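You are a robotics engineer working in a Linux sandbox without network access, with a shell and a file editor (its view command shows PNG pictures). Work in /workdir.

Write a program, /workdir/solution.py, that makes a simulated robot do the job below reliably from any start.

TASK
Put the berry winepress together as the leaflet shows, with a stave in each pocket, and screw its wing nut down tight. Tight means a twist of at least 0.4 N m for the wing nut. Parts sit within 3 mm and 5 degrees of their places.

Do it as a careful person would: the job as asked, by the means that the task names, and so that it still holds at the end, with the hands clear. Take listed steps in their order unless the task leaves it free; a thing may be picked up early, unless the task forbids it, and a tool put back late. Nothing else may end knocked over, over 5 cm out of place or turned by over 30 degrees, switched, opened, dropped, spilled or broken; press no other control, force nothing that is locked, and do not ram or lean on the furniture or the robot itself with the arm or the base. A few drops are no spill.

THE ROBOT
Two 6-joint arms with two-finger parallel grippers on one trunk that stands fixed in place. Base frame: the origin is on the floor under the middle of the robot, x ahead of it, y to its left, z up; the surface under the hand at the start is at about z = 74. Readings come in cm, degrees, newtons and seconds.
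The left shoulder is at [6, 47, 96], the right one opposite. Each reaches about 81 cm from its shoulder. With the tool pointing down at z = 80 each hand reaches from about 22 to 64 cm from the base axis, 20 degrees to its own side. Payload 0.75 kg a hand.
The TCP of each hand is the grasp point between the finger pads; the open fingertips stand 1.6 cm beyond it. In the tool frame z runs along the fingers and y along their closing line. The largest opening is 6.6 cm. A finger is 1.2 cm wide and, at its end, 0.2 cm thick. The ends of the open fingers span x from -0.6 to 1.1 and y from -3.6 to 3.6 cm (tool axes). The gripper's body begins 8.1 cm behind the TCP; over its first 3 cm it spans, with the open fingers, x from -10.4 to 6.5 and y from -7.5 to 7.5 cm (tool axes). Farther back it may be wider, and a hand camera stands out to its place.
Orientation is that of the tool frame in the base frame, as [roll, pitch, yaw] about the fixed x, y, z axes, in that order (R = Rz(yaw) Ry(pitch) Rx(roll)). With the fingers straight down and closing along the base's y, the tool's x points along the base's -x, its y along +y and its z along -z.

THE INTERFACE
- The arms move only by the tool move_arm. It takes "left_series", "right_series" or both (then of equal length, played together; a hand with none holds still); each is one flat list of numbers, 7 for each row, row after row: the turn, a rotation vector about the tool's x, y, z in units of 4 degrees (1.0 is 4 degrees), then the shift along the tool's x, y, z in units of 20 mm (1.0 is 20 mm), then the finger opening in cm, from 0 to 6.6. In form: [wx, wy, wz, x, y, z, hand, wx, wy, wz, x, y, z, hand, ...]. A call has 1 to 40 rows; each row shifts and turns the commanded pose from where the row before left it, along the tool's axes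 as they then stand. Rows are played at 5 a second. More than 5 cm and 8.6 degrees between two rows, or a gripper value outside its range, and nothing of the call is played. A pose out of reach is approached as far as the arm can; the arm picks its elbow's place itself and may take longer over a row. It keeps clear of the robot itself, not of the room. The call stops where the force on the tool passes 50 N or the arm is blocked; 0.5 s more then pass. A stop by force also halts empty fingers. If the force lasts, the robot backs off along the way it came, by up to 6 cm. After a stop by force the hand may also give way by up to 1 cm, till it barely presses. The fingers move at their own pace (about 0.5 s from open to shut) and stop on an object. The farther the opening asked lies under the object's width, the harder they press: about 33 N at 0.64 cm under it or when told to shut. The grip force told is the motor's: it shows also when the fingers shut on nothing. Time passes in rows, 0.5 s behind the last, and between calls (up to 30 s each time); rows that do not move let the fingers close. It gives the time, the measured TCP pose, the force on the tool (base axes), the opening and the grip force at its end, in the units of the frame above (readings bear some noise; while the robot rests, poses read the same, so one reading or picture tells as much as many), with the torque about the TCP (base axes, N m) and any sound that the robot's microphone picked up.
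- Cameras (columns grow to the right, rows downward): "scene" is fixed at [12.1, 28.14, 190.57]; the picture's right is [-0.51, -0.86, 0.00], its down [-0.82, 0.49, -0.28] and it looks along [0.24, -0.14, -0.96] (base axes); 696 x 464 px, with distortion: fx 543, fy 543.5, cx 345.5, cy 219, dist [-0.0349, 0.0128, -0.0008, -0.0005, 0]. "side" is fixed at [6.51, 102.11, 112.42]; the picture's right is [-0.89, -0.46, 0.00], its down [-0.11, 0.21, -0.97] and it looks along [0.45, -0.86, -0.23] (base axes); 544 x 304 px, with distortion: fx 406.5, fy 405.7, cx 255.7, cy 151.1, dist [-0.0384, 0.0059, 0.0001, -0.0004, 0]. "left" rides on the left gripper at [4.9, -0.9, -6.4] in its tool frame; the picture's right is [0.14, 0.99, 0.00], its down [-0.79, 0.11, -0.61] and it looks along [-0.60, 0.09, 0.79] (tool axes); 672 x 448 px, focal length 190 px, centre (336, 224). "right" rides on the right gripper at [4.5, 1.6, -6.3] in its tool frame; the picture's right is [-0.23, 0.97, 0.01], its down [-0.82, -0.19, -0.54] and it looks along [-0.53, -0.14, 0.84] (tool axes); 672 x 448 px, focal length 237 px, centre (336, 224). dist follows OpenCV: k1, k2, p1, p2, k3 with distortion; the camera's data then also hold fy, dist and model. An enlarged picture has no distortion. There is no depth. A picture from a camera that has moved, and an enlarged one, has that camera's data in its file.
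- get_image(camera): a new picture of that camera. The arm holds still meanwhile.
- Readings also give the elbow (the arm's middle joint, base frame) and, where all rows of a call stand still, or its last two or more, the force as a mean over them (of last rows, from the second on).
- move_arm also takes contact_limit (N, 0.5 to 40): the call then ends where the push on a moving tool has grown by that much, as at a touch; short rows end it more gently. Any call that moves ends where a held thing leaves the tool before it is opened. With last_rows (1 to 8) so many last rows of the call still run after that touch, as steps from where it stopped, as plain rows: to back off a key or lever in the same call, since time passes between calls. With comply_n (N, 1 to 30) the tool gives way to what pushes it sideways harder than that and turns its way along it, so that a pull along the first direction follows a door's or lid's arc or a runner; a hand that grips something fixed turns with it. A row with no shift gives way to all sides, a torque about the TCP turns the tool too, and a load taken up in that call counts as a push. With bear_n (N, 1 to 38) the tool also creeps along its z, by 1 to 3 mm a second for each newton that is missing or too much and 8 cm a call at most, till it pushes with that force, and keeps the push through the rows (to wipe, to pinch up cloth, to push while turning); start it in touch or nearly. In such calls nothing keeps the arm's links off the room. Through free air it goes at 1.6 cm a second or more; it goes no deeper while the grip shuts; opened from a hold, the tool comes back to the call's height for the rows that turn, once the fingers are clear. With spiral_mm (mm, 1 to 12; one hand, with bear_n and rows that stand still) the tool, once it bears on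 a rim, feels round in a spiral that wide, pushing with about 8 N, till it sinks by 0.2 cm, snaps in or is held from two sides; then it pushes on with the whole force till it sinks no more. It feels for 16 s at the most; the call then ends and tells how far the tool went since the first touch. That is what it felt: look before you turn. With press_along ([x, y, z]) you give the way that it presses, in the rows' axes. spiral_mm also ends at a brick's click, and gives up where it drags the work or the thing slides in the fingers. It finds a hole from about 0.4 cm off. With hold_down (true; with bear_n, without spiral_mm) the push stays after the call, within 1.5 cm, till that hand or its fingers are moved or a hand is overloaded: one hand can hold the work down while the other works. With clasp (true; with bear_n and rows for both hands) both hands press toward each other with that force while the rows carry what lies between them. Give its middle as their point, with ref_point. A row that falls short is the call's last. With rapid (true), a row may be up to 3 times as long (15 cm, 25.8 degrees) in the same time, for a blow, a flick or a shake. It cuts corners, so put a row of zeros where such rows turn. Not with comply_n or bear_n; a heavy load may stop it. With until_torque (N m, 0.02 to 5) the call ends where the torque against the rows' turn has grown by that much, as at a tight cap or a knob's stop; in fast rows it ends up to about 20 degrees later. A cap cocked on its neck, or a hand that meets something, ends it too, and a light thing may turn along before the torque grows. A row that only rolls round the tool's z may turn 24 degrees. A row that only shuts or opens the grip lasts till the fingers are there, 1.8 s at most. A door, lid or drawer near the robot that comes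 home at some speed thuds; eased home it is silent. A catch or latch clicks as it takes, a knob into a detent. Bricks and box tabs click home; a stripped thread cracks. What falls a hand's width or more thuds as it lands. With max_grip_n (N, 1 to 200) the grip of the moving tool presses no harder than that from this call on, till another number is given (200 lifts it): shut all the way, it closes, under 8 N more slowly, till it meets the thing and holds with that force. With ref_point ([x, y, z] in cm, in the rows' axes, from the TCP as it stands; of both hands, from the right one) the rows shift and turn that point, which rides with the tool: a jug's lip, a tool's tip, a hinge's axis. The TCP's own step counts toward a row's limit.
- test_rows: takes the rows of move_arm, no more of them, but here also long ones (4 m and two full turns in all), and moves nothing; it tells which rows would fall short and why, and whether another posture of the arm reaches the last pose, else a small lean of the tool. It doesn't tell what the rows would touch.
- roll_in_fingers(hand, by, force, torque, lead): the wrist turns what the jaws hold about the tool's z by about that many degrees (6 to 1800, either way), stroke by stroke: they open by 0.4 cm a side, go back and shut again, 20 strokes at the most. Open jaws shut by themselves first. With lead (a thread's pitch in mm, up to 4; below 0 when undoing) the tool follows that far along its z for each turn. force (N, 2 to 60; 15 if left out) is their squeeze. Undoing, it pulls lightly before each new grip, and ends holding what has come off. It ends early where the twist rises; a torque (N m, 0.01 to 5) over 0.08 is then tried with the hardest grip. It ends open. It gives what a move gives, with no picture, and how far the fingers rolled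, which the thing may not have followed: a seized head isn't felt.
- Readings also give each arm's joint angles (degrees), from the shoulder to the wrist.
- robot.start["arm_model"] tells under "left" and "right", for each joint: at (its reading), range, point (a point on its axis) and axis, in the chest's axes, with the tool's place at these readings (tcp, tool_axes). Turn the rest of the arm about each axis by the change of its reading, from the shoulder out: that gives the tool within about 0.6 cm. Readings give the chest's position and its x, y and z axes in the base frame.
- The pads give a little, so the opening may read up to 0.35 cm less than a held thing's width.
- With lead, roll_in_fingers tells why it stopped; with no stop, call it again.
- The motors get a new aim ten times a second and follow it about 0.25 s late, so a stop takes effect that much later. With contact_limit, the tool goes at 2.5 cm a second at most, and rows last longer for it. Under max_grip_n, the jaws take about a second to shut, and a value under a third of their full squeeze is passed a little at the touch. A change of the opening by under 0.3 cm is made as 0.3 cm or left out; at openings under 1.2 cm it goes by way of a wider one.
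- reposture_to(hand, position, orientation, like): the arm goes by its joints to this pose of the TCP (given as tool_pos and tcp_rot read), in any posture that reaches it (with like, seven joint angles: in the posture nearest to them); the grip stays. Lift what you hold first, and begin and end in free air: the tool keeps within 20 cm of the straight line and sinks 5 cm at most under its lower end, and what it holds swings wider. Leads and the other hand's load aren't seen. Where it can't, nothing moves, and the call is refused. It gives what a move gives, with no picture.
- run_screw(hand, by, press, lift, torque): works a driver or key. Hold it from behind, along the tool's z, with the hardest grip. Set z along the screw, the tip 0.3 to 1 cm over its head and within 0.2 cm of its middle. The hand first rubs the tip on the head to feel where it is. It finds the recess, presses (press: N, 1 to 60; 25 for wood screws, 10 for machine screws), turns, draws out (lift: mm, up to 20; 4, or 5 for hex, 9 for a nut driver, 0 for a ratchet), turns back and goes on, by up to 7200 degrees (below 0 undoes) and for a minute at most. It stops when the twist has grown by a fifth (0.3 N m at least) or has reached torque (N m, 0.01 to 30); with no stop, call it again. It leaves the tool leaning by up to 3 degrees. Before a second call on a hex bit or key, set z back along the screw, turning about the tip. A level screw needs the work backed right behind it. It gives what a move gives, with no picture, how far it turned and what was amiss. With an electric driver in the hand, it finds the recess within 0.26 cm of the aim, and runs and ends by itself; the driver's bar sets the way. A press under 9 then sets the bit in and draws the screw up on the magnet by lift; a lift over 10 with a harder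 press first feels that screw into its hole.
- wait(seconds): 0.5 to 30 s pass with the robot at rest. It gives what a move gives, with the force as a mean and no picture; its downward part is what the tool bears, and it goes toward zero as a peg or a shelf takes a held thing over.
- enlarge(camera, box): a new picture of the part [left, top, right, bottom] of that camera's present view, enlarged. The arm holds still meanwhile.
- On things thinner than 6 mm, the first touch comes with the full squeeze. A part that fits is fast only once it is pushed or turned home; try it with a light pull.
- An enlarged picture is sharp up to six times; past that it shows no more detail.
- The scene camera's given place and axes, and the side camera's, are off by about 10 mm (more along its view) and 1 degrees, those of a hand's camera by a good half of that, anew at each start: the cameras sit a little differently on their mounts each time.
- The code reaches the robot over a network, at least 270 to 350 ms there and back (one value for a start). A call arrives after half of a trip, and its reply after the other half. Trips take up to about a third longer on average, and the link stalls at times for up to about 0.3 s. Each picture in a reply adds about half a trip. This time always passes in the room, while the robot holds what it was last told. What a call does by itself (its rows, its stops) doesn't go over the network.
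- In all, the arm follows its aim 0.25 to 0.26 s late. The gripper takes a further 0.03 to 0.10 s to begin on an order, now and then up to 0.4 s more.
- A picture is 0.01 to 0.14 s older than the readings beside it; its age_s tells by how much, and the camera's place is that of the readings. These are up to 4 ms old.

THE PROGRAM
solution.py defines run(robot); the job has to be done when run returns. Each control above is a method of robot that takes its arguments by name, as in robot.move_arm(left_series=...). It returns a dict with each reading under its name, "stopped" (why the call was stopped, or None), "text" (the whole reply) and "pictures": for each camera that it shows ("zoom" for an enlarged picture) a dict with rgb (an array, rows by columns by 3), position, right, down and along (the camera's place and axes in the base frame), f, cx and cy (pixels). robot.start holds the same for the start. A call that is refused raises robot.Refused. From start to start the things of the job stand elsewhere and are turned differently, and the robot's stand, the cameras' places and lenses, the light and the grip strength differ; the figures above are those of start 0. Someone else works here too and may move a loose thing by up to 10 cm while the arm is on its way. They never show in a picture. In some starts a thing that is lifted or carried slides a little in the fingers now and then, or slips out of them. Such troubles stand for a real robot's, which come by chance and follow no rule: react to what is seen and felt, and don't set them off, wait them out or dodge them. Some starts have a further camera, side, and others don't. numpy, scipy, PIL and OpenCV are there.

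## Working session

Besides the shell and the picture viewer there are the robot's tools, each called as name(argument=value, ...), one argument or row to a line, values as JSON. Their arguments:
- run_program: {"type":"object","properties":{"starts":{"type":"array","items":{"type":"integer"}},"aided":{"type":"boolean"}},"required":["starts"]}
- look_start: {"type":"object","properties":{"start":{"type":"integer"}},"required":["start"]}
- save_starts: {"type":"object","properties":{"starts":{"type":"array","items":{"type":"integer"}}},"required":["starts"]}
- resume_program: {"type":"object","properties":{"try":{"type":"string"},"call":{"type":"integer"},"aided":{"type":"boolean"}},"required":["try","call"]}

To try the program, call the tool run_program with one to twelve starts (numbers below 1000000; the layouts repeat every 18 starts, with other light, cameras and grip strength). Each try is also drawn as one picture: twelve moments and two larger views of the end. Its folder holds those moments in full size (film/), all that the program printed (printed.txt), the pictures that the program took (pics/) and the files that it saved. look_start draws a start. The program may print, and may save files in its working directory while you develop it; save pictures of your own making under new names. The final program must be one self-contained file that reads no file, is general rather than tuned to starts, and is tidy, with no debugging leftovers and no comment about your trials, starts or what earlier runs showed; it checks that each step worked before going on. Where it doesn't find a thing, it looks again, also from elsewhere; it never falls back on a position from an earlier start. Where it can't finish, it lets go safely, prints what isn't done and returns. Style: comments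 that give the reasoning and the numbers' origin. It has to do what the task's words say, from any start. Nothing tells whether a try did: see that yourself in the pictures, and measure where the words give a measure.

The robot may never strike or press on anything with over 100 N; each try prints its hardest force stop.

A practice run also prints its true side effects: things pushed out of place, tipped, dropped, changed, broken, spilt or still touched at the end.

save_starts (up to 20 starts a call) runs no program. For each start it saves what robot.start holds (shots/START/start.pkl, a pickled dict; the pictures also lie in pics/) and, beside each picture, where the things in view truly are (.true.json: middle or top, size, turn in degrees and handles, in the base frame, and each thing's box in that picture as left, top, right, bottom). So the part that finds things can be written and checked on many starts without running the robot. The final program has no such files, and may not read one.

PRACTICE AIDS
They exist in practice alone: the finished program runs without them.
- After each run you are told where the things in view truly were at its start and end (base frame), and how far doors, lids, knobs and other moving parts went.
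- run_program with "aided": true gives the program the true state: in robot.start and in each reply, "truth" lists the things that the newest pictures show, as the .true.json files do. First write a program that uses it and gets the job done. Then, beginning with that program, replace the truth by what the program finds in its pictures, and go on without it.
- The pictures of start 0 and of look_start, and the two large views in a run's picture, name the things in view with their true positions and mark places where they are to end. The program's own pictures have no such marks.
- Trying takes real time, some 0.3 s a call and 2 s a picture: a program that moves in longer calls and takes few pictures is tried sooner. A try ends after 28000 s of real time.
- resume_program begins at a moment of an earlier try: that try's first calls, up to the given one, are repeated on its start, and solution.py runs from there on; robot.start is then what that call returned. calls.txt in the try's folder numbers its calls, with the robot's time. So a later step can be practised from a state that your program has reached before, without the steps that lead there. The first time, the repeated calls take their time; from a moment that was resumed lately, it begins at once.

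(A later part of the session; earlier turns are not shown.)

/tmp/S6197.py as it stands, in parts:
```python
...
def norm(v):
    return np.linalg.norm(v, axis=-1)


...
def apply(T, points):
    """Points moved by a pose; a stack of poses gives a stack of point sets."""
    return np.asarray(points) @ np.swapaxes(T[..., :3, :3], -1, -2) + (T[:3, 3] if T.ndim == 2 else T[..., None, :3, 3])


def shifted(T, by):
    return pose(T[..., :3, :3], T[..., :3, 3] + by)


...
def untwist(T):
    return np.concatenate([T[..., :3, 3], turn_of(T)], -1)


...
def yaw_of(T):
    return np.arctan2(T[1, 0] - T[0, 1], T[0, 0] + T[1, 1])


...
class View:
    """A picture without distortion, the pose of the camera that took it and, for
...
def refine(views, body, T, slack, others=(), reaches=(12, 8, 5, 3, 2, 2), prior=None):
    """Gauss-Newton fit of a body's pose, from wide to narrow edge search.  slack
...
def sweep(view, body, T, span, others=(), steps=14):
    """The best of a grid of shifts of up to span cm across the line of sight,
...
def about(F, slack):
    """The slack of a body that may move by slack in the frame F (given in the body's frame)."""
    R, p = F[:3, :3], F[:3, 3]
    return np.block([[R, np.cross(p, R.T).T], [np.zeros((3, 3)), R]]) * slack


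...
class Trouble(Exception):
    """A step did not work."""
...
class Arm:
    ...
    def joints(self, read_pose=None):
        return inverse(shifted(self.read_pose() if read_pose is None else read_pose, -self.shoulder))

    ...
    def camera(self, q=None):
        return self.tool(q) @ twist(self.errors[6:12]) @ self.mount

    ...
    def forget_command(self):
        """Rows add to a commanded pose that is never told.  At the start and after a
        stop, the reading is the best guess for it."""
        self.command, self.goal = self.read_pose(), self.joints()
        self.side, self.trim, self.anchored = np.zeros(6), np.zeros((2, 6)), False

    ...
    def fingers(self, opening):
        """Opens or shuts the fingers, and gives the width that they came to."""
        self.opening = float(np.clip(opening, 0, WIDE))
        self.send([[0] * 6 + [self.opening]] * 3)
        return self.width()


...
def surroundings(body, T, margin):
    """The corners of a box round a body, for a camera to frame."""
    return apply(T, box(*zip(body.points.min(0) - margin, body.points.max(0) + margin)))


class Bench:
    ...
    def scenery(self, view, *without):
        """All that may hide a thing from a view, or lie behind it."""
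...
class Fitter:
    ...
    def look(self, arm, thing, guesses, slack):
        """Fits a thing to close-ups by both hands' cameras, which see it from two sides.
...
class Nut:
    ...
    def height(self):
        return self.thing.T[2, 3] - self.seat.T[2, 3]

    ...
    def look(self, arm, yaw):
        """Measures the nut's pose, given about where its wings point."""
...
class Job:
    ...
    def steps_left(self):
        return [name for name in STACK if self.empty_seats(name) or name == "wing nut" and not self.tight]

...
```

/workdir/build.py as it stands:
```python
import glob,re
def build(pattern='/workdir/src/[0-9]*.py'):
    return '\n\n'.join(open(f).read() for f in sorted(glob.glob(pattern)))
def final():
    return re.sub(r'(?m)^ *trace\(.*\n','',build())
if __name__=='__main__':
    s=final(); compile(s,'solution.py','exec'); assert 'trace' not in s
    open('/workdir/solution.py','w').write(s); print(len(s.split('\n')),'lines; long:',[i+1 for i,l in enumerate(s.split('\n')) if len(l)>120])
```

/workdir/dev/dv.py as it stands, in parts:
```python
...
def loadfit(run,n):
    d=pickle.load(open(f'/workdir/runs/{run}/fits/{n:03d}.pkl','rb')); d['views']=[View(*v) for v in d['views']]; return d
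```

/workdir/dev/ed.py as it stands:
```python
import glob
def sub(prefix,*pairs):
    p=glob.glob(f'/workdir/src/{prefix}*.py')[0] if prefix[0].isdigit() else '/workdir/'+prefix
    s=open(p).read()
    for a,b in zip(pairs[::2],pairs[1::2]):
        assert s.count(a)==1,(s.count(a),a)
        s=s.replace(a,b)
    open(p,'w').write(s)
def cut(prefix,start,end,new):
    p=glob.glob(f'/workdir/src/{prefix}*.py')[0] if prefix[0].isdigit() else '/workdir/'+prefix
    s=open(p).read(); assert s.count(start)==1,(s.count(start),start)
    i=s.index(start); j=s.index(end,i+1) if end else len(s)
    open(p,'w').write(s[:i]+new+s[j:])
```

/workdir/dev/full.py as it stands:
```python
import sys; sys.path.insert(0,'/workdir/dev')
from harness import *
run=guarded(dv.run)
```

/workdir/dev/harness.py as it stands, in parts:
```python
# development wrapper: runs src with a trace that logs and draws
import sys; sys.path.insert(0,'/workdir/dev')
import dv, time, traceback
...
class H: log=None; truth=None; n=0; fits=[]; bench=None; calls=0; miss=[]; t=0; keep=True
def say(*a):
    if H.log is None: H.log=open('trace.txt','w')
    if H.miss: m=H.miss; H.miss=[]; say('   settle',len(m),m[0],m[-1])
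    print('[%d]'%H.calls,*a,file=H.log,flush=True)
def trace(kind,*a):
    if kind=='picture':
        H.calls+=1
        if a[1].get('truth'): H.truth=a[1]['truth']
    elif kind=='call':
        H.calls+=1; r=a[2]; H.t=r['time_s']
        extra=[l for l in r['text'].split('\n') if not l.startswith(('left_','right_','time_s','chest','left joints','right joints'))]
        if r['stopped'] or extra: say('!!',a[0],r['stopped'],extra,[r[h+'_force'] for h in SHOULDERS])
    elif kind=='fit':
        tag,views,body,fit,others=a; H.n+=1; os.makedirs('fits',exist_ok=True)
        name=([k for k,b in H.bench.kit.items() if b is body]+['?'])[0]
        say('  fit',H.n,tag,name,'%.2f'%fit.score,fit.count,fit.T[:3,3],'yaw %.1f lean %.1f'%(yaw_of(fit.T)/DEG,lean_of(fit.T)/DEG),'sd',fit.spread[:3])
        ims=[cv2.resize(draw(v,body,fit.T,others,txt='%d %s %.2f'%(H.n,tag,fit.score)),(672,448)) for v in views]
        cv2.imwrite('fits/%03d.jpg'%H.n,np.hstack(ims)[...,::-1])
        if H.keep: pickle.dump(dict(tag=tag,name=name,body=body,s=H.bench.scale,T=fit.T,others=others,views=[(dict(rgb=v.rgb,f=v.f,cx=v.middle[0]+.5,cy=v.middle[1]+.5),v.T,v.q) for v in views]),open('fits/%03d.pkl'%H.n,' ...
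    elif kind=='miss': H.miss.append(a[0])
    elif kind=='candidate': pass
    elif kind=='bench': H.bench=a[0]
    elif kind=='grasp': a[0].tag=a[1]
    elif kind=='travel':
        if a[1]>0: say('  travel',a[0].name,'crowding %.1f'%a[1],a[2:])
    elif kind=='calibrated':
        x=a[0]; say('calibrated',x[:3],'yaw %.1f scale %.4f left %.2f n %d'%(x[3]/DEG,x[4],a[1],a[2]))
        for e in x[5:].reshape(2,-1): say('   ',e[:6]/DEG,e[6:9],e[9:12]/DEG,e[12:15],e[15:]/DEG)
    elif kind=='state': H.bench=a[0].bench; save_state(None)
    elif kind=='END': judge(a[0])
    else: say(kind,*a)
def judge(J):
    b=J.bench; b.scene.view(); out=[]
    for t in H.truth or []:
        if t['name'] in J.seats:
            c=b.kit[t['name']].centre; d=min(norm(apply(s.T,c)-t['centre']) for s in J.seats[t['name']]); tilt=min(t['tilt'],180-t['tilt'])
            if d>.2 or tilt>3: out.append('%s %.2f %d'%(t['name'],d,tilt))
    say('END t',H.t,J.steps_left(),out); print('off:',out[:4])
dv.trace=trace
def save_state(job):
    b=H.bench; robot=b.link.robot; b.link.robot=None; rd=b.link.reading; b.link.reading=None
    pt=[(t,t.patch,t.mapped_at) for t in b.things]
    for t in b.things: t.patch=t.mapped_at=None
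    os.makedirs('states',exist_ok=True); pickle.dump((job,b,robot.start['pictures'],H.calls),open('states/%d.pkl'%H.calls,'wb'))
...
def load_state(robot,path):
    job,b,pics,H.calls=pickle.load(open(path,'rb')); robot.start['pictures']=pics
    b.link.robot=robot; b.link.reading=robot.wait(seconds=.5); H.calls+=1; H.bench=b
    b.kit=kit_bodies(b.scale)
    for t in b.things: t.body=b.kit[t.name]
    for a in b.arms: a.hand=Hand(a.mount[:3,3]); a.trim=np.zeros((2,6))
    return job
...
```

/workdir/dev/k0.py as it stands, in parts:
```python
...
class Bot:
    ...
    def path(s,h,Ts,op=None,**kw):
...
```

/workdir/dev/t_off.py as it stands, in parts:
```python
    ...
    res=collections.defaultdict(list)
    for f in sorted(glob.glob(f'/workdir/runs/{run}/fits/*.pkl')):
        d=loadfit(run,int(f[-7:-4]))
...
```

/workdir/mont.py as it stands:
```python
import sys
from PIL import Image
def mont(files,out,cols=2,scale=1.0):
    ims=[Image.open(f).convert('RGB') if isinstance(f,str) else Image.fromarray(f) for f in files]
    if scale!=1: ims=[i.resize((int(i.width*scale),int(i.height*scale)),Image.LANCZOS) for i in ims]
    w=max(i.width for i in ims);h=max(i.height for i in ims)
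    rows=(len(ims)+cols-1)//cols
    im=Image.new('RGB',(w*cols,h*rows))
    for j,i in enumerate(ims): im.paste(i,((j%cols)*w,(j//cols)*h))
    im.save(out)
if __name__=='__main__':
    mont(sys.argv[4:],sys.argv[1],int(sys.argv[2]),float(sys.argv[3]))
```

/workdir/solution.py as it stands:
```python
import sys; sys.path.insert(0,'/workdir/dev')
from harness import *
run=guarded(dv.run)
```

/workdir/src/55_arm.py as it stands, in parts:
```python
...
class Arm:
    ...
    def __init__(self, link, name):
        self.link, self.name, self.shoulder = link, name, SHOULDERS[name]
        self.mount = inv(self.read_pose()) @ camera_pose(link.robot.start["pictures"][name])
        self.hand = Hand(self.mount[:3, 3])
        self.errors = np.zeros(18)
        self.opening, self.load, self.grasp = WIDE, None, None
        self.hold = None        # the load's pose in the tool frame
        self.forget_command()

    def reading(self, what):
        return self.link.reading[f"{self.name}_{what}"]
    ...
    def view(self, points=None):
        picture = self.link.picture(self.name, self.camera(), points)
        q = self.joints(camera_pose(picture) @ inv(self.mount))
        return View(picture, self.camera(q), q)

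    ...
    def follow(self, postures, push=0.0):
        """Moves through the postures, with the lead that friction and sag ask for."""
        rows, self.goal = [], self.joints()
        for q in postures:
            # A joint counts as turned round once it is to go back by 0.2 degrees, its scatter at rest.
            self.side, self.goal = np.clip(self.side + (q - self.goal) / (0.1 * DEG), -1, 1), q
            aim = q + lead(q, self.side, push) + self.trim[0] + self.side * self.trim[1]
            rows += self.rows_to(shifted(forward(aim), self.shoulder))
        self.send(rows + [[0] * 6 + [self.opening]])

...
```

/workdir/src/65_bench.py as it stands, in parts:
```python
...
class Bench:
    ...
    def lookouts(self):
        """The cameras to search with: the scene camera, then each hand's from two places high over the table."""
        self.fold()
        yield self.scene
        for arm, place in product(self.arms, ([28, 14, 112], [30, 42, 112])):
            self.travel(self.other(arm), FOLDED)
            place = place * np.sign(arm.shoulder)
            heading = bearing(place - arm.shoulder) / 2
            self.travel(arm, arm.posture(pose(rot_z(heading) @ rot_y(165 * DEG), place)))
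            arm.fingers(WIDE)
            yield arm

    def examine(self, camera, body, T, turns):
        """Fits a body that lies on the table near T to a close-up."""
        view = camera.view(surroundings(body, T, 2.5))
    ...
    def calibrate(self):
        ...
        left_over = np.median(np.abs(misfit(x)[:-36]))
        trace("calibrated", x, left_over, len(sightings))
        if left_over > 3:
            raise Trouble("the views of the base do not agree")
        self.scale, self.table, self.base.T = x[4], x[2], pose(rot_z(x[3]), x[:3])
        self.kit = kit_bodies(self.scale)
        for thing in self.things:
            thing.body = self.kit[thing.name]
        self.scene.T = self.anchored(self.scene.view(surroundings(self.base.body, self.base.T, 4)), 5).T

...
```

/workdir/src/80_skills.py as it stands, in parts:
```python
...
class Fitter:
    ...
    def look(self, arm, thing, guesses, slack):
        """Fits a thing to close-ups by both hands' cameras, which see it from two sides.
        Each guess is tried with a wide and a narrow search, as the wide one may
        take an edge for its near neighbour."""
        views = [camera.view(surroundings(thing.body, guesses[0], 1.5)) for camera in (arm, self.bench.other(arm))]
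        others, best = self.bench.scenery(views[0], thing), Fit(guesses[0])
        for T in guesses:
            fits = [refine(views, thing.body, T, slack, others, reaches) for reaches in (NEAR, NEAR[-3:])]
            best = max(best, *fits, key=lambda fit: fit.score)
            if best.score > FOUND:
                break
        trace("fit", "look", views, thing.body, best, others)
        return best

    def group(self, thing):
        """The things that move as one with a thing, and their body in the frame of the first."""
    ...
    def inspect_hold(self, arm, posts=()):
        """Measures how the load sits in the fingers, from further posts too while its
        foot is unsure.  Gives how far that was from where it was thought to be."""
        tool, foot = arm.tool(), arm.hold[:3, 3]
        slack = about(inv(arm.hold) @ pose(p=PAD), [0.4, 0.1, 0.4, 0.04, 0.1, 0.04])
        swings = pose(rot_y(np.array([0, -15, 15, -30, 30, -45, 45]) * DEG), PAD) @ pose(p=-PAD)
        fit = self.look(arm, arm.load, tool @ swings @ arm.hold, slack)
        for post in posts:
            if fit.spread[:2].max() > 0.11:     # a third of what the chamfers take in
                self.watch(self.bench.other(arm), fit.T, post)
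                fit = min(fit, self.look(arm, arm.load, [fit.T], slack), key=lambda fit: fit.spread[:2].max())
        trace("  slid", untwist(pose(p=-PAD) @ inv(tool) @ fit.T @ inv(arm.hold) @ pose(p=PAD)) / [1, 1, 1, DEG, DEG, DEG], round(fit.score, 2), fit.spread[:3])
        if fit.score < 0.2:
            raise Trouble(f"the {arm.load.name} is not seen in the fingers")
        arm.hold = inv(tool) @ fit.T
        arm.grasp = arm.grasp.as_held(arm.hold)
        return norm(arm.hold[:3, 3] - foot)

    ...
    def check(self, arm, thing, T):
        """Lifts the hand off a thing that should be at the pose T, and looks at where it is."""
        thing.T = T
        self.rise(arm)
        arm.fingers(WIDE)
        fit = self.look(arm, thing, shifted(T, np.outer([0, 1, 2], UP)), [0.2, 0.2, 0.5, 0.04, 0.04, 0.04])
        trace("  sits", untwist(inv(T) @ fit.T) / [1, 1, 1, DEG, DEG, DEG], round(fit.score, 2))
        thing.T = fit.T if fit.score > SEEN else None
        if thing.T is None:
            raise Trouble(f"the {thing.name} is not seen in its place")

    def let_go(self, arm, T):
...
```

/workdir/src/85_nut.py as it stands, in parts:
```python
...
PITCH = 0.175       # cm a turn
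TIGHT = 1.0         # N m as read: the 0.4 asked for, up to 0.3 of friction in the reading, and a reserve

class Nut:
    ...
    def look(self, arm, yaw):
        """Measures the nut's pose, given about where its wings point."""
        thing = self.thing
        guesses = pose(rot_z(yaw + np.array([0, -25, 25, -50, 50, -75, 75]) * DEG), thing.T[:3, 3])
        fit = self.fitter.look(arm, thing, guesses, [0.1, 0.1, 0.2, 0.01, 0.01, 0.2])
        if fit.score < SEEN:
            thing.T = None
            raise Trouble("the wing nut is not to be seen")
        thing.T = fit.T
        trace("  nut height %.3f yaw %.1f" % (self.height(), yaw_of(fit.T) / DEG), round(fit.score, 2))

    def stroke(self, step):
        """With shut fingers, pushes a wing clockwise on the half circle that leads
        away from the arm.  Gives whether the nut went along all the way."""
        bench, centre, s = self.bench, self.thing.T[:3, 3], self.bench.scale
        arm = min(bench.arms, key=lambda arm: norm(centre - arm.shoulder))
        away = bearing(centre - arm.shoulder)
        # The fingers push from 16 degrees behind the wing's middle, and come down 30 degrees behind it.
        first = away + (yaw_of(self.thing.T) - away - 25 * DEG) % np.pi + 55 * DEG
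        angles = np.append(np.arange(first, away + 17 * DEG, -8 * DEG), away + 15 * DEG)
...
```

```bash
cd /workdir && cat > /tmp/e7.py <<'EOF'
import sys; sys.path.insert(0,'/workdir/dev')
from ed import *
cut('65','        self.scene.T = self.anchored',None,'''        self.scene.T = self.correction(self.scene, 5) @ self.scene.T

    def correction(self, camera, span):
        """The motion, of span cm at most, that makes a camera see the base where it was surveyed."""
        body, T = self.base.body, self.base.T
        view = camera.view(surroundings(body, T, span))
        others = self.scenery(view, self.base)
        slack = about(inv(T) @ view.T, np.repeat([span / 4, span / 250], 3))
        fit = refine([view], body, sweep(view, body, T, span, others)[1], slack, others, prior=T)
        trace("fit", "anchor", [view], body, fit, others)
        return T @ inv(fit.T) if fit.score > SEEN else np.eye(4)
''')
sub('55','''        return View(picture, self.camera(q), q)''','''        return View(picture, self.camera(q) if self.correction is None else self.correction @ self.camera(q), q)''',
'''        rows, self.goal = [], self.joints()''','''        rows, self.goal, self.correction = [], self.joints(), None''',
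'''        self.forget_command()

    def reading''','''        self.correction = None  # of the camera's pose, while the arm stays where it was measured
        self.forget_command()

    def reading''')
sub('80','''            arm.fingers(WIDE)

    def rise''','''            arm.fingers(WIDE)
        if arm.correction is None:      # from so far off, the calibrated camera still errs by up to 0.3 cm
            arm.correction = self.bench.correction(arm, 1)

    def rise''')
sub('dev/harness.py',"a.trim=np.zeros((2,6))","a.trim=np.zeros((2,6)); a.correction=None")
EOF
python /tmp/e7.py; cat > dev/t_refit.py <<'EOF'
from dv import *
import glob,collections
out=[]
for run in sys.argv[2:]:
    last={}
    for f in sorted(glob.glob(f'/workdir/runs/{run}/fits/*.pkl')):
        n=int(f[-7:-4]); d=loadfit(run,n)
        if d['tag']!='look': continue
        k=[i for i,(b,T) in enumerate(d['others']) if len(b.solids)>20][0]; body,T=d['others'][k]
        v=d['views'][1]; key=tuple((v.T[:3,3]/2).round())
        if key not in last:
            fit=refine([v],body,T,about(inv(T)@v.T,np.repeat([.25,.004],3)),d['others'][:k]+d['others'][k+1:]+[(d['body'],d['T'])])
            if fit.count>100 and fit.score>.4: last[key]=T@inv(fit.T)
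        if key not in last: continue
        v.T=last[key]@v.T
        fit=max([refine(d['views'],d['body'],d['T'],[.2,.2,.5,.04,.04,.04],d['others'],r) for r in (NEAR[2:],NEAR[-3:])],key=lambda f:f.score)
        out.append((run,n,d['name'],v.T,fit.T,fit.score))
pickle.dump(out,open(sys.argv[1],'wb'))
res=collections.defaultdict(list)
for o in out: res[o[0],o[2]].append((o[5],o[1]))
for k,v in res.items(): print(k,len(v),'min %.2f (%d) mean %.2f'%(*min(v),np.mean(v,0)[0]))
EOF
cd dev; python t_refit.py /tmp/r1.pkl 034_start22 034_start24 & python t_refit.py /tmp/r2.pkl 034_start25 034_start26; wait
```

```text
('034_start22', 'drain disc') 3 min 0.77 (38) mean 0.81
('034_start22', 'stave') 43 min 0.42 (80) mean 0.80
('034_start22', 'hoop') 5 min 0.59 (94) mean 0.65
('034_start22', 'pressing plate') 4 min 0.50 (101) mean 0.71
('034_start22', 'spacer block') 4 min 0.58 (106) mean 0.72
('034_start22', 'thrust collar') 4 min 0.33 (111) mean 0.57
('034_start22', 'wing nut') 19 min 0.50 (115) mean 0.63
('034_start24', 'drain disc') 4 min 0.52 (42) mean 0.67
('034_start24', 'stave') 42 min 0.51 (96) mean 0.84
('034_start24', 'hoop') 9 min 0.58 (99) mean 0.68
('034_start24', 'pressing plate') 2 min 0.63 (112) mean 0.65
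('034_start24', 'spacer block') 4 min 0.54 (116) mean 0.66
('034_start24', 'thrust collar') 5 min 0.41 (122) mean 0.58
('034_start24', 'wing nut') 17 min 0.48 (127) mean 0.64
('034_start25', 'drain disc') 6 min 0.69 (37) mean 0.76
('034_start25', 'stave') 51 min 0.56 (98) mean 0.76
('034_start25', 'hoop') 4 min 0.59 (106) mean 0.64
('034_start25', 'pressing plate') 4 min 0.62 (112) mean 0.72
('034_start25', 'spacer block') 4 min 0.48 (121) mean 0.59
('034_start25', 'thrust collar') 2 min 0.34 (124) mean 0.35
('034_start26', 'drain disc') 2 min 0.65 (38) mean 0.68
('034_start26', 'stave') 76 min 0.49 (119) mean 0.81
('034_start26', 'hoop') 6 min 0.55 (129) mean 0.62
('034_start26', 'pressing plate') 4 min 0.56 (138) mean 0.70
('034_start26', 'spacer block') 4 min 0.45 (143) mean 0.60
('034_start26', 'thrust collar') 10 min 0.37 (149) mean 0.50
```

```bash
cd /workdir && grep -E "^\[(54[0-9]|55[0-9]|56[0-9]|57[0-9])\]" runs/034_start25/trace.txt | cut -c1-150; sed -n '552,558p' runs/034_start25/calls.txt; grep -l "held thing left" runs/*/trace.txt runs/*/printed.txt; for r in runs/034*; do echo $r; grep slid $r/trace.txt | python -c "
import sys,re
for l in sys.stdin:
    v=[float(x) for x in re.findall(r'-?\d+\.\d*',l.split('slid')[1])][:6]
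    if max(map(abs,v[:3]))>.2 or max(map(abs,v[3:]))>2.5: print(l.strip())"; done
```

```text
[540]   down 0.34 [0.06 0.03 0.49] [4.9, 4.3, 4.5]
[542]   fit 111 look pressing plate 0.57 148 [56.31 -2.83 81.68] yaw 51.7 lean 0.5 sd [0.13 0.05 0.04]
[542]   slid [ 0.03 -0.    0.1   0.33 -0.5  -0.21] 0.57 [0.13 0.05 0.04]
[547]   fit 112 look pressing plate 0.51 258 [56.16 -2.87 81.28] yaw 51.9 lean 0.5 sd [0.05 0.04 0.04]
[547]   sits [-0.    0.03 -0.02  0.17  0.42  0.  ] 0.51
[547] state saved at t 1220.0
[547] PLAN spacer block 0 3.0 right (0, 41, 0, 5.2, 0) 
[549]   fit 113 take spacer block 0.93 151 [ 31.25 -34.48  73.72] yaw -90.0 lean 0.1 sd [0.05 0.04 0.04]
[549]   moved by [-0.   -0.05 -0.15  0.    0.   -0.  ]
[554]    settle 4 [0.16 0.2  0.11] [ 0.06  0.06 -0.04]
[554]   gripped 5.02 5.2 [ 0.07  0.06 -0.04]
[557] !! move_arm stopped in row 5 (right hand): the held thing left the tool; the commanded pose is now the measured one ['stopped in row 5 (right ha
[557] TROUBLE stopped in row 5 (right hand): the held thing left the tool; the commanded pose is now the measured one
[560] state saved at t 1249.6
[566]   fit 114 examine spacer block 0.14 139 [56.   -2.81 85.4 ] yaw -8.1 lean 0.0 sd [0.47 0.17 1.38]
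[567]   fit 115 examine spacer block 0.86 162 [ 32.17 -33.51  73.93] yaw 0.0 lean 0.1 sd [0.05 0.17 0.4 ]
[567] PLAN spacer block 0 2.8 right (0, 41, 0, 5.2, 0) 
[572]   fit 116 take spacer block 0.00 150 [ 32.11 -33.66  73.88] yaw -90.0 lean 0.0 sd [0.14 0.1  0.09]
[572]   moved by [ 0.13 -0.07  0.    0.    0.   -0.  ]
[577]   fit 117 examine spacer block 0.86 160 [ 29.09 -42.97  73.89] yaw 0.0 lean 0.1 sd [0.05 0.2  0.4 ]
[577] state saved at t 1307.0
[577] PLAN spacer block 0 3.7 right (0, 41, 0, 5.2, 0) 
552 1235.7 s move_arm
553 1236.9 s move_arm
554 1238.8 s move_arm
555 1240.9 s move_arm
556 1242.2 s move_arm
557 1244.6 s move_arm
558 1246.0 s move_arm
runs/017_start1/trace.txt
runs/034_start25/trace.txt
runs/034_start25/printed.txt
runs/034_start22
[130]   slid [-0.22  0.03  0.37 -0.11 -0.52 -0.28] 0.72 [0.12 0.04 0.04]
[268]   slid [-0.15 -0.    0.23 -0.03 -0.23  0.7 ] 0.81 [0.06 0.05 0.05]
[295]   slid [-0.12  0.    0.23 -0.06 -0.26  0.9 ] 0.78 [0.08 0.06 0.05]
[345]   slid [-0.22  0.03  0.25 -0.04 -0.52 -0.52] 0.78 [0.07 0.04 0.05]
runs/034_start24
runs/034_start25
[200]   slid [-0.13  0.02  0.36 -0.35  0.17 -0.31] 0.76 [0.06 0.05 0.05]
[314]   slid [ 0.22 -0.03  0.09 -0.06 -0.42 -0.3 ] 0.7 [0.07 0.05 0.04]
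[348]   slid [-0.25  0.    0.12 -1.04  0.1  -1.42] 0.82 [0.05 0.05 0.06]
[376]   slid [-0.24 -0.    0.16 -0.61  0.66 -0.71] 0.8 [0.06 0.04 0.05]
[403]   slid [ 0.01  0.01  0.3   0.05 -0.14  0.48] 0.49 [0.04 0.06 0.07]
[450]   slid [-0.07 -0.01  0.15  0.49  3.27  0.46] 0.69 [0.06 0.06 0.03]
[664]   slid [ 0.01 -0.   -0.38  0.39  7.56 -0.23] 0.28 [0.07 0.08 0.04]
[671]   slid [-0.04 -0.01  0.24 -0.36  4.61  0.2 ] 0.28 [0.07 0.07 0.04]
runs/034_start26
[199]   slid [-0.4   0.04  0.08  0.55 -0.79  0.8 ] 0.7 [0.09 0.04 0.05]
[215]   slid [ 0.26 -0.05 -0.15 -0.16 -0.11 -0.8 ] 0.59 [0.06 0.05 0.06]
[243]   slid [-0.4   0.02  0.03  0.73 -0.14  1.68] 0.81 [0.1  0.07 0.06]
[364]   slid [-0.37  0.03 -0.03  0.34  0.61  1.08] 0.83 [0.06 0.05 0.05]
[459]   slid [-0.4   0.07 -0.21  0.28  0.78  0.83] 0.7 [0.09 0.04 0.05]
[504]   slid [-0.29  0.02 -0.11 -0.09  0.42  0.83] 0.68 [0.06 0.06 0.06]
[517]   slid [ 0.21  0.01  0.12  0.52 -0.5   0.08] 0.75 [0.1 0.1 0.1]
[576]   slid [-0.3   0.02  0.14  0.36  0.12  0.25] 0.75 [0.06 0.06 0.05]
[629]   slid [ 0.1  -0.01  0.23 -0.84  0.25  0.19] 0.56 [0.05 0.04 0.06]
```

```bash
cd /workdir && cat > /tmp/e8.py <<'EOF'
import sys; sys.path.insert(0,'/workdir/dev')
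from ed import *
sub('80','''        trace("fit", "look", views, thing.body, best, others)
''','''        trace("fit", "look", views, thing.body, best, others)
        if best.score < 0.2:        # in two views at once, a wrong fit finds a tenth of the edges and a right one a third
            raise Trouble(f"the {thing.name} is not seen where it should be")
''','''        if fit.score < 0.2:
            raise Trouble(f"the {arm.load.name} is not seen in the fingers")
''','','''        fit = self.look(arm, thing, shifted(T, np.outer([0, 1, 2], UP)), [0.2, 0.2, 0.5, 0.04, 0.04, 0.04])
        trace("  sits", untwist(inv(T) @ fit.T) / [1, 1, 1, DEG, DEG, DEG], round(fit.score, 2))
        thing.T = fit.T if fit.score > SEEN else None
        if thing.T is None:
            raise Trouble(f"the {thing.name} is not seen in its place")
''','''        thing.T = None      # lost, unless it is seen
        thing.T = self.look(arm, thing, shifted(T, np.outer([0, 1, 2], UP)), [0.2, 0.2, 0.5, 0.04, 0.04, 0.04]).T
        trace("  sits", untwist(inv(T) @ thing.T) / [1, 1, 1, DEG, DEG, DEG])
''')
cut('85','''        fit = self.fitter.look(arm, thing, guesses''','    def stroke','''        thing.T = None      # lost, unless it is seen
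        thing.T = self.fitter.look(arm, thing, guesses, [0.1, 0.1, 0.2, 0.01, 0.01, 0.2]).T
        trace("  nut height %.3f yaw %.1f" % (self.height(), yaw_of(thing.T) / DEG))

''')
sub('85','TIGHT = 1.0 ','TIGHT = 1.1 ')
cut('dev/harness.py','def judge(J):','dv.trace=','''def judge(J):
    b=J.bench; b.scene.view(); out=[]; ds=[]
    for t in H.truth or []:
        if t['name'] in J.seats:
            c=b.kit[t['name']].centre; ds.append((t,min((t['centre']-apply(s.T,c) for s in J.seats[t['name']]),key=norm)))
    if not ds: return say('END t',H.t,J.steps_left())
    m=np.median([d for t,d in ds if t['name']!='stave' and norm(d)<2]or[0],0)
    for t,d in ds:
        tilt=min(t['tilt'],180-t['tilt'])
        if norm(d-m)>.2 or tilt>3: out.append('%s %.2f %d'%(t['name'],norm(d-m),tilt))
    say('END t',H.t,J.steps_left(),len(ds),m,out)
''')
sub('dev/harness.py','''if r['stopped'] or extra: say('!!',a[0],r['stopped'],extra,''','''if r['stopped'] or extra: say('!!',a[0],extra,''')
EOF
python /tmp/e8.py; cat > sm.sh <<'EOF'
#!/bin/bash
for d in runs/$1*; do echo "== $d"; grep -E "TROUBLE|!!|PRESS|END|Error|crowding ([2-9]|[1-9][0-9])|PLAN.*\] *$" $d/trace.txt | grep -v '!!.*held thing' | cut -c1-170; echo $(grep -B1 "  twist" $d/trace.txt | cut -d']' -f2) n=$(grep -c torque $d/trace.txt) $(grep -A40 "  twist" $d/trace.txt | grep -B1 "nut height" | grep -v fit| cut -d']' -f2) $(grep torque $d/trace.txt | tail -1); done
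EOF
cp dev/full.py solution.py; python -c "import solution"
```

```text
(no output)
```

run_program(
  starts=[54,35,30,31,27,28],
  aided=true,
)

```text
start 54: the program ran to its end; ended at 1700 s after 881 calls; force stops 0; side effects: hb press collar on the floor; picture: runs/035_start54/film.png
truly, at the start (base frame, cm): stave middle [46.3, 46.4, 78.7], turned 70.0 degrees; stave middle [44.9, 42.7, 78.7], turned 70.0 degrees; stave middle [43.6, 39.0, 78.7], turned 70.0 degrees; stave middle [42.2, 35.3, 78.7], turned 70.0 degrees; stave middle [40.9, 31.6, 78.7], turned 70.0 degrees; stave middle [34.2, -1.2, 78.7], turned 95.0 degrees; stave middle [34.6, -5.2, 78.7], turned 95.0 degrees; stave middle [35.0, -9.1, 78.7], turned 95.0 degrees; stave middle [35.3, -13.0, 78.7], turned -85.0 degrees; stave middle [35.7, -17.0, 78.7], turned 95.0 degrees; drain disc middle [57.0, 51.8, 74.9], turned -55.0 degrees; pressing plate middle [50.0, -14.0, 75.8], turned 139.0 degrees; spacer block middle [43.1, -32.9, 75.3], turned -158.0 degrees; thrust collar middle [58.9, -18.6, 74.6], turned -49.0 degrees; hoop middle [35.9, 15.3, 75.8], turned -161.0 degrees; wing nut middle [56.7, -29.6, 75.7], turned 54.0 degrees
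truly, at the end (base frame, cm): stave middle [54.7, 14.1, 81.3], turned -178.0 degrees; stave middle [57.6, 13.4, 81.3], turned 146.0 degrees; stave middle [50.2, 10.5, 81.3], turned 74.0 degrees; stave middle [55.1, 4.3, 81.3], turned 2.0 degrees; stave middle [59.4, 10.9, 81.3], turned -70.0 degrees; stave middle [59.7, 7.8, 81.3], turned 74.0 degrees; stave middle [50.3, 7.5, 81.3], turned 110.0 degrees; stave middle [52.2, 5.1, 81.3], turned 146.0 degrees; stave middle [51.9, 13.1, 81.3], turned 38.0 degrees; stave middle [58.0, 5.3, 81.3], turned 38.0 degrees; drain disc middle [54.9, 9.2, 80.4], turned -85.0 degrees; pressing plate middle [54.9, 9.2, 83.1], turned 7.0 degrees; spacer block middle [54.9, 9.1, 86.1], turned -20.0 degrees; thrust collar middle [26.0, -0.1, 0.6], turned 41.0 degrees; hoop middle [54.9, 9.2, 85.8], turned -88.0 degrees; wing nut middle [56.7, -29.6, 75.7], turned 54.0 degrees
A step did not work: the thrust collar is not seen where it should be.
A step did not work: a thrust collar is not to be found.
A step did not work: a thrust collar is not to be found.
A step did not work: a thrust collar is not to be found.
A step did not work: a thrust collar is not to be found.
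A step did not work: a thrust collar is not to be found.
A step did not work: a thrust collar is not to be found.
Not done: thrust collar, wing nut.

start 35: the program ran to its end; ended at 1665 s after 790 calls; force stops 0; side effects: none; picture: runs/035_start35/film.png
truly, at the start (base frame, cm): stave middle [48.6, 34.8, 78.6], turned 74.0 degrees; stave middle [47.5, 31.0, 78.6], turned 74.0 degrees; stave middle [46.4, 27.2, 78.6], turned 74.0 degrees; stave middle [45.4, 23.4, 78.6], turned 74.0 degrees; stave middle [44.3, 19.6, 78.6], turned -104.0 degrees; stave middle [47.6, -17.7, 78.6], turned 47.0 degrees; stave middle [44.7, -20.4, 78.6], turned 43.0 degrees; stave middle [41.9, -23.1, 78.6], turned -135.0 degrees; stave middle [39.0, -25.8, 78.6], turned 43.0 degrees; stave middle [36.2, -28.5, 78.6], turned 43.0 degrees; drain disc middle [58.3, 50.0, 74.8], turned -104.0 degrees; pressing plate middle [65.8, -31.9, 75.6], turned 177.0 degrees; spacer block middle [32.3, -7.7, 75.2], turned 98.0 degrees; thrust collar middle [42.2, -44.2, 74.5], turned 63.0 degrees; hoop middle [58.9, 28.3, 75.6], turned 98.0 degrees; wing nut middle [67.5, -13.5, 75.5], turned 69.0 degrees
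truly, at the end (base frame, cm): stave middle [61.0, 5.0, 81.1], turned 134.0 degrees; stave middle [58.3, 6.4, 81.1], turned 170.0 degrees; stave middle [55.2, 5.9, 81.2], turned -153.0 degrees; stave middle [53.0, 3.9, 81.1], turned 61.0 degrees; stave middle [61.7, -0.7, 81.1], turned -119.0 degrees; stave middle [56.5, -3.2, 81.1], turned 170.0 degrees; stave middle [52.5, 0.9, 81.1], turned 98.0 degrees; stave middle [62.3, 2.2, 81.1], turned -82.0 degrees; stave middle [53.9, -1.8, 81.1], turned -47.0 degrees; stave middle [59.5, -2.8, 81.1], turned -154.0 degrees; drain disc middle [57.3, 1.6, 80.3], turned 156.0 degrees; pressing plate middle [57.4, 1.6, 82.9], turned -89.0 degrees; spacer block middle [57.5, 1.6, 85.9], turned 177.0 degrees; thrust collar middle [57.4, 1.6, 87.8], turned -8.0 degrees; hoop middle [57.4, 1.4, 85.6], turned 81.0 degrees; wing nut middle [57.4, 1.6, 90.1], turned 178.0 degrees
The press is together and its nut is tight.

start 30: the program ran to its end; ended at 1721 s after 803 calls; force stops 0; side effects: none; picture: runs/035_start30/film.png
truly, at the start (base frame, cm): stave middle [34.4, 25.7, 77.8], turned 92.0 degrees; stave middle [34.6, 21.9, 77.8], turned 91.0 degrees; stave middle [34.7, 18.0, 77.8], turned -84.0 degrees; stave middle [34.9, 14.2, 77.8], turned -88.0 degrees; stave middle [35.0, 10.4, 77.8], turned 92.0 degrees; stave middle [30.3, -10.6, 77.8], turned 85.0 degrees; stave middle [30.0, -14.4, 77.8], turned 85.0 degrees; stave middle [29.7, -18.3, 77.8], turned -98.0 degrees; stave middle [29.4, -22.1, 77.8], turned 85.0 degrees; stave middle [29.1, -25.9, 77.8], turned 85.0 degrees; drain disc middle [39.1, 38.4, 74.0], turned -12.0 degrees; pressing plate middle [55.9, 18.0, 74.9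], turned -141.0 degrees; spacer block middle [38.0, -48.7, 74.4], turned -147.0 degrees; thrust collar middle [37.0, -35.2, 73.7], turned -102.0 degrees; hoop middle [53.9, -17.2, 74.9], turned 132.0 degrees; wing nut middle [69.5, -26.0, 74.8], turned 112.0 degrees
truly, at the end (base frame, cm): stave middle [53.0, 2.2, 80.2], turned -42.0 degrees; stave middle [50.4, 3.4, 80.2], turned -6.0 degrees; stave middle [46.6, -4.9, 80.2], turned 138.0 degrees; stave middle [45.3, -2.3, 80.3], turned -78.0 degrees; stave middle [54.2, -3.3, 80.2], turned 66.0 degrees; stave middle [54.6, -0.4, 80.2], turned 102.0 degrees; stave middle [52.3, -5.5, 80.2], turned -151.0 degrees; stave middle [45.5, 0.7, 80.2], turned 66.0 degrees; stave middle [49.3, -6.1, 80.2], turned 173.0 degrees; stave middle [47.5, 2.8, 80.2], turned -150.0 degrees; drain disc middle [49.8, -1.4, 79.4], turned -167.0 degrees; pressing plate middle [49.8, -1.3, 82.0], turned -178.0 degrees; spacer block middle [50.0, -1.3, 84.9], turned 146.0 degrees; thrust collar middle [49.9, -1.4, 86.8], turned 177.0 degrees; hoop middle [49.9, -1.4, 84.6], turned 84.0 degrees; wing nut middle [49.9, -1.3, 89.0], turned -9.0 degrees
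The press is together and its nut is tight.

start 31: the program ran to its end; ended at 4504 s after 1270 calls; force stops 0; side effects: none; picture: runs/035_start31/film.png
truly, at the start (base frame, cm): stave middle [33.8, 41.5, 78.4], turned 95.0 degrees; stave middle [34.1, 37.3, 78.4], turned 95.0 degrees; stave middle [34.4, 33.1, 78.4], turned 95.0 degrees; stave middle [34.8, 28.9, 78.4], turned 95.0 degrees; stave middle [35.1, 24.6, 78.4], turned 95.0 degrees; stave middle [41.7, -6.1, 78.4], turned 89.0 degrees; stave middle [41.7, -10.3, 78.4], turned 89.0 degrees; stave middle [41.6, -14.6, 78.4], turned 90.0 degrees; stave middle [41.5, -18.8, 78.4], turned 89.0 degrees; stave middle [41.4, -23.1, 78.4], turned 89.0 degrees; drain disc middle [48.6, 58.0, 74.2], turned 16.0 degrees; pressing plate middle [36.7, 14.4, 75.2], turned 145.0 degrees; spacer block middle [67.4, -39.7, 74.7], turned 110.0 degrees; thrust collar middle [61.8, -7.9, 73.9], turned -102.0 degrees; hoop middle [57.0, 30.3, 75.2], turned -25.0 degrees; wing nut middle [51.9, -6.6, 75.1], turned -69.0 degrees
truly, at the end (base frame, cm): stave middle [55.2, 15.5, 81.1], turned 8.0 degrees; stave middle [53.5, 5.5, 81.1], turned -28.0 degrees; stave middle [58.4, 14.9, 81.1], turned -28.0 degrees; stave middle [51.2, 7.9, 81.1], turned -64.0 degrees; stave middle [52.2, 14.0, 81.1], turned 44.0 degrees; stave middle [41.5, -6.0, 78.4], turned 88.0 degrees; stave middle [60.6, 12.6, 81.1], turned 116.0 degrees; stave middle [50.7, 11.1, 81.1], turned 80.0 degrees; stave middle [59.6, 6.4, 81.1], turned 44.0 degrees; stave middle [56.7, 5.0, 81.1], turned 8.0 degrees; drain disc middle [55.9, 10.2, 80.2], turned -96.0 degrees; pressing plate middle [36.7, 14.4, 75.2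], turned 145.0 degrees; spacer block middle [67.4, -39.7, 74.7], turned 110.0 degrees; thrust collar middle [61.8, -7.9, 73.9], turned -102.0 degrees; hoop middle [57.0, 30.3, 75.2], turned -25.0 degrees; wing nut middle [51.9, -6.6, 75.1], turned -69.0 degrees
Not done: stave, hoop, pressing plate, spacer block, thrust collar, wing nut.

start 27: the program ran to its end; ended at 1628 s after 780 calls; force stops 0; side effects: none; picture: runs/035_start27/film.png
truly, at the start (base frame, cm): stave middle [34.6, 15.6, 78.9], turned 69.0 degrees; stave middle [33.3, 12.2, 78.9], turned 69.0 degrees; stave middle [32.0, 8.7, 78.9], turned 69.0 degrees; stave middle [30.7, 5.2, 78.9], turned 69.0 degrees; stave middle [29.3, 1.7, 78.9], turned 69.0 degrees; stave middle [24.3, -22.0, 78.9], turned 98.0 degrees; stave middle [24.8, -25.7, 78.9], turned 98.0 degrees; stave middle [25.3, -29.4, 78.9], turned 98.0 degrees; stave middle [25.9, -33.1, 78.9], turned 98.0 degrees; stave middle [26.4, -36.8, 78.9], turned 99.0 degrees; drain disc middle [56.2, -22.6, 75.2], turned 88.0 degrees; pressing plate middle [33.3, -10.1, 76.1], turned -1.0 degrees; spacer block middle [59.6, 28.7, 75.6], turned 128.0 degrees; thrust collar middle [40.4, -27.2, 74.9], turned -133.0 degrees; hoop middle [48.0, 8.0, 76.1], turned 13.0 degrees; wing nut middle [64.8, -51.9, 76.0], turned -14.0 degrees
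truly, at the end (base frame, cm): stave middle [49.1, -6.6, 81.3], turned 141.0 degrees; stave middle [50.7, -9.0, 81.3], turned 105.0 degrees; stave middle [41.8, -8.5, 81.3], turned 69.0 degrees; stave middle [43.2, -13.8, 81.3], turned -39.0 degrees; stave middle [48.7, -14.2, 81.3], turned 33.0 degrees; stave middle [43.6, -6.3, 81.3], turned -147.0 degrees; stave middle [41.6, -11.4, 81.3], turned -75.0 degrees; stave middle [45.9, -14.9, 81.3], turned 176.0 degrees; stave middle [50.4, -11.8, 81.3], turned -110.0 degrees; stave middle [46.4, -5.5, 81.3], turned 177.0 degrees; drain disc middle [46.1, -10.2, 80.4], turned 115.0 degrees; pressing plate middle [46.1, -10.2, 83.0], turned 13.0 degrees; spacer block middle [46.2, -10.3, 85.9], turned 155.0 degrees; thrust collar middle [46.1, -10.1, 87.6], turned -30.0 degrees; hoop middle [46.2, -10.2, 85.5], turned -93.0 degrees; wing nut middle [46.1, -10.2, 89.8], turned -8.0 degrees
The press is together and its nut is tight.

start 28: the program ran to its end; ended at 6238 s after 2131 calls; force stops 0; side effects: none; picture: runs/035_start28/film.png
truly, at the start (base frame, cm): stave middle [37.7, 29.5, 79.5], turned 84.0 degrees; stave middle [37.3, 25.7, 79.5], turned 84.0 degrees; stave middle [37.0, 21.9, 79.5], turned 84.0 degrees; stave middle [36.6, 18.1, 79.5], turned 84.0 degrees; stave middle [36.2, 14.4, 79.5], turned 84.0 degrees; stave middle [37.0, -11.9, 79.5], turned 77.0 degrees; stave middle [36.1, -15.6, 79.5], turned 77.0 degrees; stave middle [35.3, -19.3, 79.5], turned 77.0 degrees; stave middle [34.4, -23.0, 79.5], turned 77.0 degrees; stave middle [33.6, -26.7, 79.5], turned 77.0 degrees; drain disc middle [66.0, -15.6, 75.8], turned -133.0 degrees; pressing plate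 middle [38.3, -1.5, 76.7], turned -6.0 degrees; spacer block middle [57.7, 33.5, 76.2], turned 100.0 degrees; thrust collar middle [59.6, -32.5, 75.5], turned 14.0 degrees; hoop middle [54.4, 15.1, 76.7], turned 150.0 degrees; wing nut middle [39.2, -42.5, 76.6], turned -179.0 degrees
truly, at the end (base frame, cm): stave middle [37.7, 29.4, 79.5], turned 84.0 degrees; stave middle [37.3, 25.6, 79.5], turned 84.0 degrees; stave middle [36.9, 21.9, 79.5], turned 84.0 degrees; stave middle [48.6, -40.2, 78.8], turned 88.0 degrees; stave middle [36.2, 14.3, 79.5], turned 84.0 degrees; stave middle [37.0, -11.9, 79.5], turned 77.0 degrees; stave middle [36.1, -15.6, 79.5], turned 77.0 degrees; stave middle [35.3, -19.3, 79.5], turned 77.0 degrees; stave middle [34.4, -23.0, 79.5], turned 77.0 degrees; stave middle [33.6, -26.7, 79.5], turned 77.0 degrees; drain disc middle [55.4, -2.1, 81.2], turned -68.0 degrees; pressing plate middle [38.3, -1.5, 76.7], turned -6.0 degrees; spacer block middle [57.7, 33.5, 76.2], turned 100.0 degrees; thrust collar middle [59.6, -32.5, 75.5], turned 14.0 degrees; hoop middle [54.4, 15.1, 76.7], turned 150.0 degrees; wing nut middle [39.2, -42.5, 76.6], turned -179.0 degrees
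A step did not work: the stave does not go in.
Not done: stave, hoop, pressing plate, spacer block, thrust collar, wing nut.
```

```bash
cd /workdir; ./sm.sh 035
```

```text
== runs/035_start27
[422] PRESS hoop -2.6 right (180, 24, 0, 0.5, 0) [-0.36 -5.37  3.08]
[780] END t 1626.9 [] 16 [-0.24  0.04 -0.2 ] []
nut height -0.034 yaw -178.4 twist left 7.1 16 n=1 nut height -0.094 yaw 171.8 [767] torque 1.24 [15.0, -32.2, -2.7] 2.74
== runs/035_start28
[169] TROUBLE the stave does not go in
[2131] END t 6237.7 ['stave', 'hoop', 'pressing plate', 'spacer block', 'thrust collar', 'wing nut'] 16 [ 1.4  -0.43  0.07] ['stave 31.67 0', 'stave 28.74 0', 'stave 25.8
n=0
== runs/035_start30
[803] END t 1720.1 [] 16 [-0.26  0.02 -0.08] []
nut height -0.049 yaw -175.0 twist left 3.2 24 n=6 nut height -0.021 yaw 170.7 [790] torque 1.15 [8.1, -14.9, -1.1] 2.81
== runs/035_start31
[1270] END t 4502.9 ['stave', 'hoop', 'pressing plate', 'spacer block', 'thrust collar', 'wing nut'] 16 [ 0.1   0.54 -0.02] ['stave 16.78 0', 'pressing plate 21.17 0', 's
n=0
== runs/035_start35
[136]   travel right crowding 5.1 (9, 41)
[429] PRESS hoop -2.2 left (0, 41, 0, 0.5, 0) [0.06 5.32 3.24]
[790] END t 1663.9 [] 16 [-0.24 -0.07 -0.1 ] ['hoop 0.20 1']
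nut height -0.048 yaw 8.5 twist left 4.9 19 n=4 nut height -0.044 yaw -2.1 [777] torque 1.12 [16.3, -18.3, -0.8] 2.89
== runs/035_start54
[437] PLAN pressing plate 0 11.4 right (0, 24, 0, 3.6, 0) [32.    8.   74.17]
[536] PLAN thrust collar 0 11.2 right (0, 24, 0, 3.2, 0) [26.    0.   74.17]
[559] !! move_arm ['heard: thud, thud'] [[-10.1, -3.4, -6.3], [5.9, 9.0, 2.9]]
[563] TROUBLE the thrust collar is not seen where it should be
[617] TROUBLE a thrust collar is not to be found
[669] TROUBLE a thrust collar is not to be found
[721] TROUBLE a thrust collar is not to be found
[773] TROUBLE a thrust collar is not to be found
[825] TROUBLE a thrust collar is not to be found
[877] TROUBLE a thrust collar is not to be found
[881] END t 1699.5 ['thrust collar', 'wing nut'] 16 [-0.11  0.29 -0.19] ['thrust collar 92.54 0', 'wing nut 41.50 0']
n=0
```

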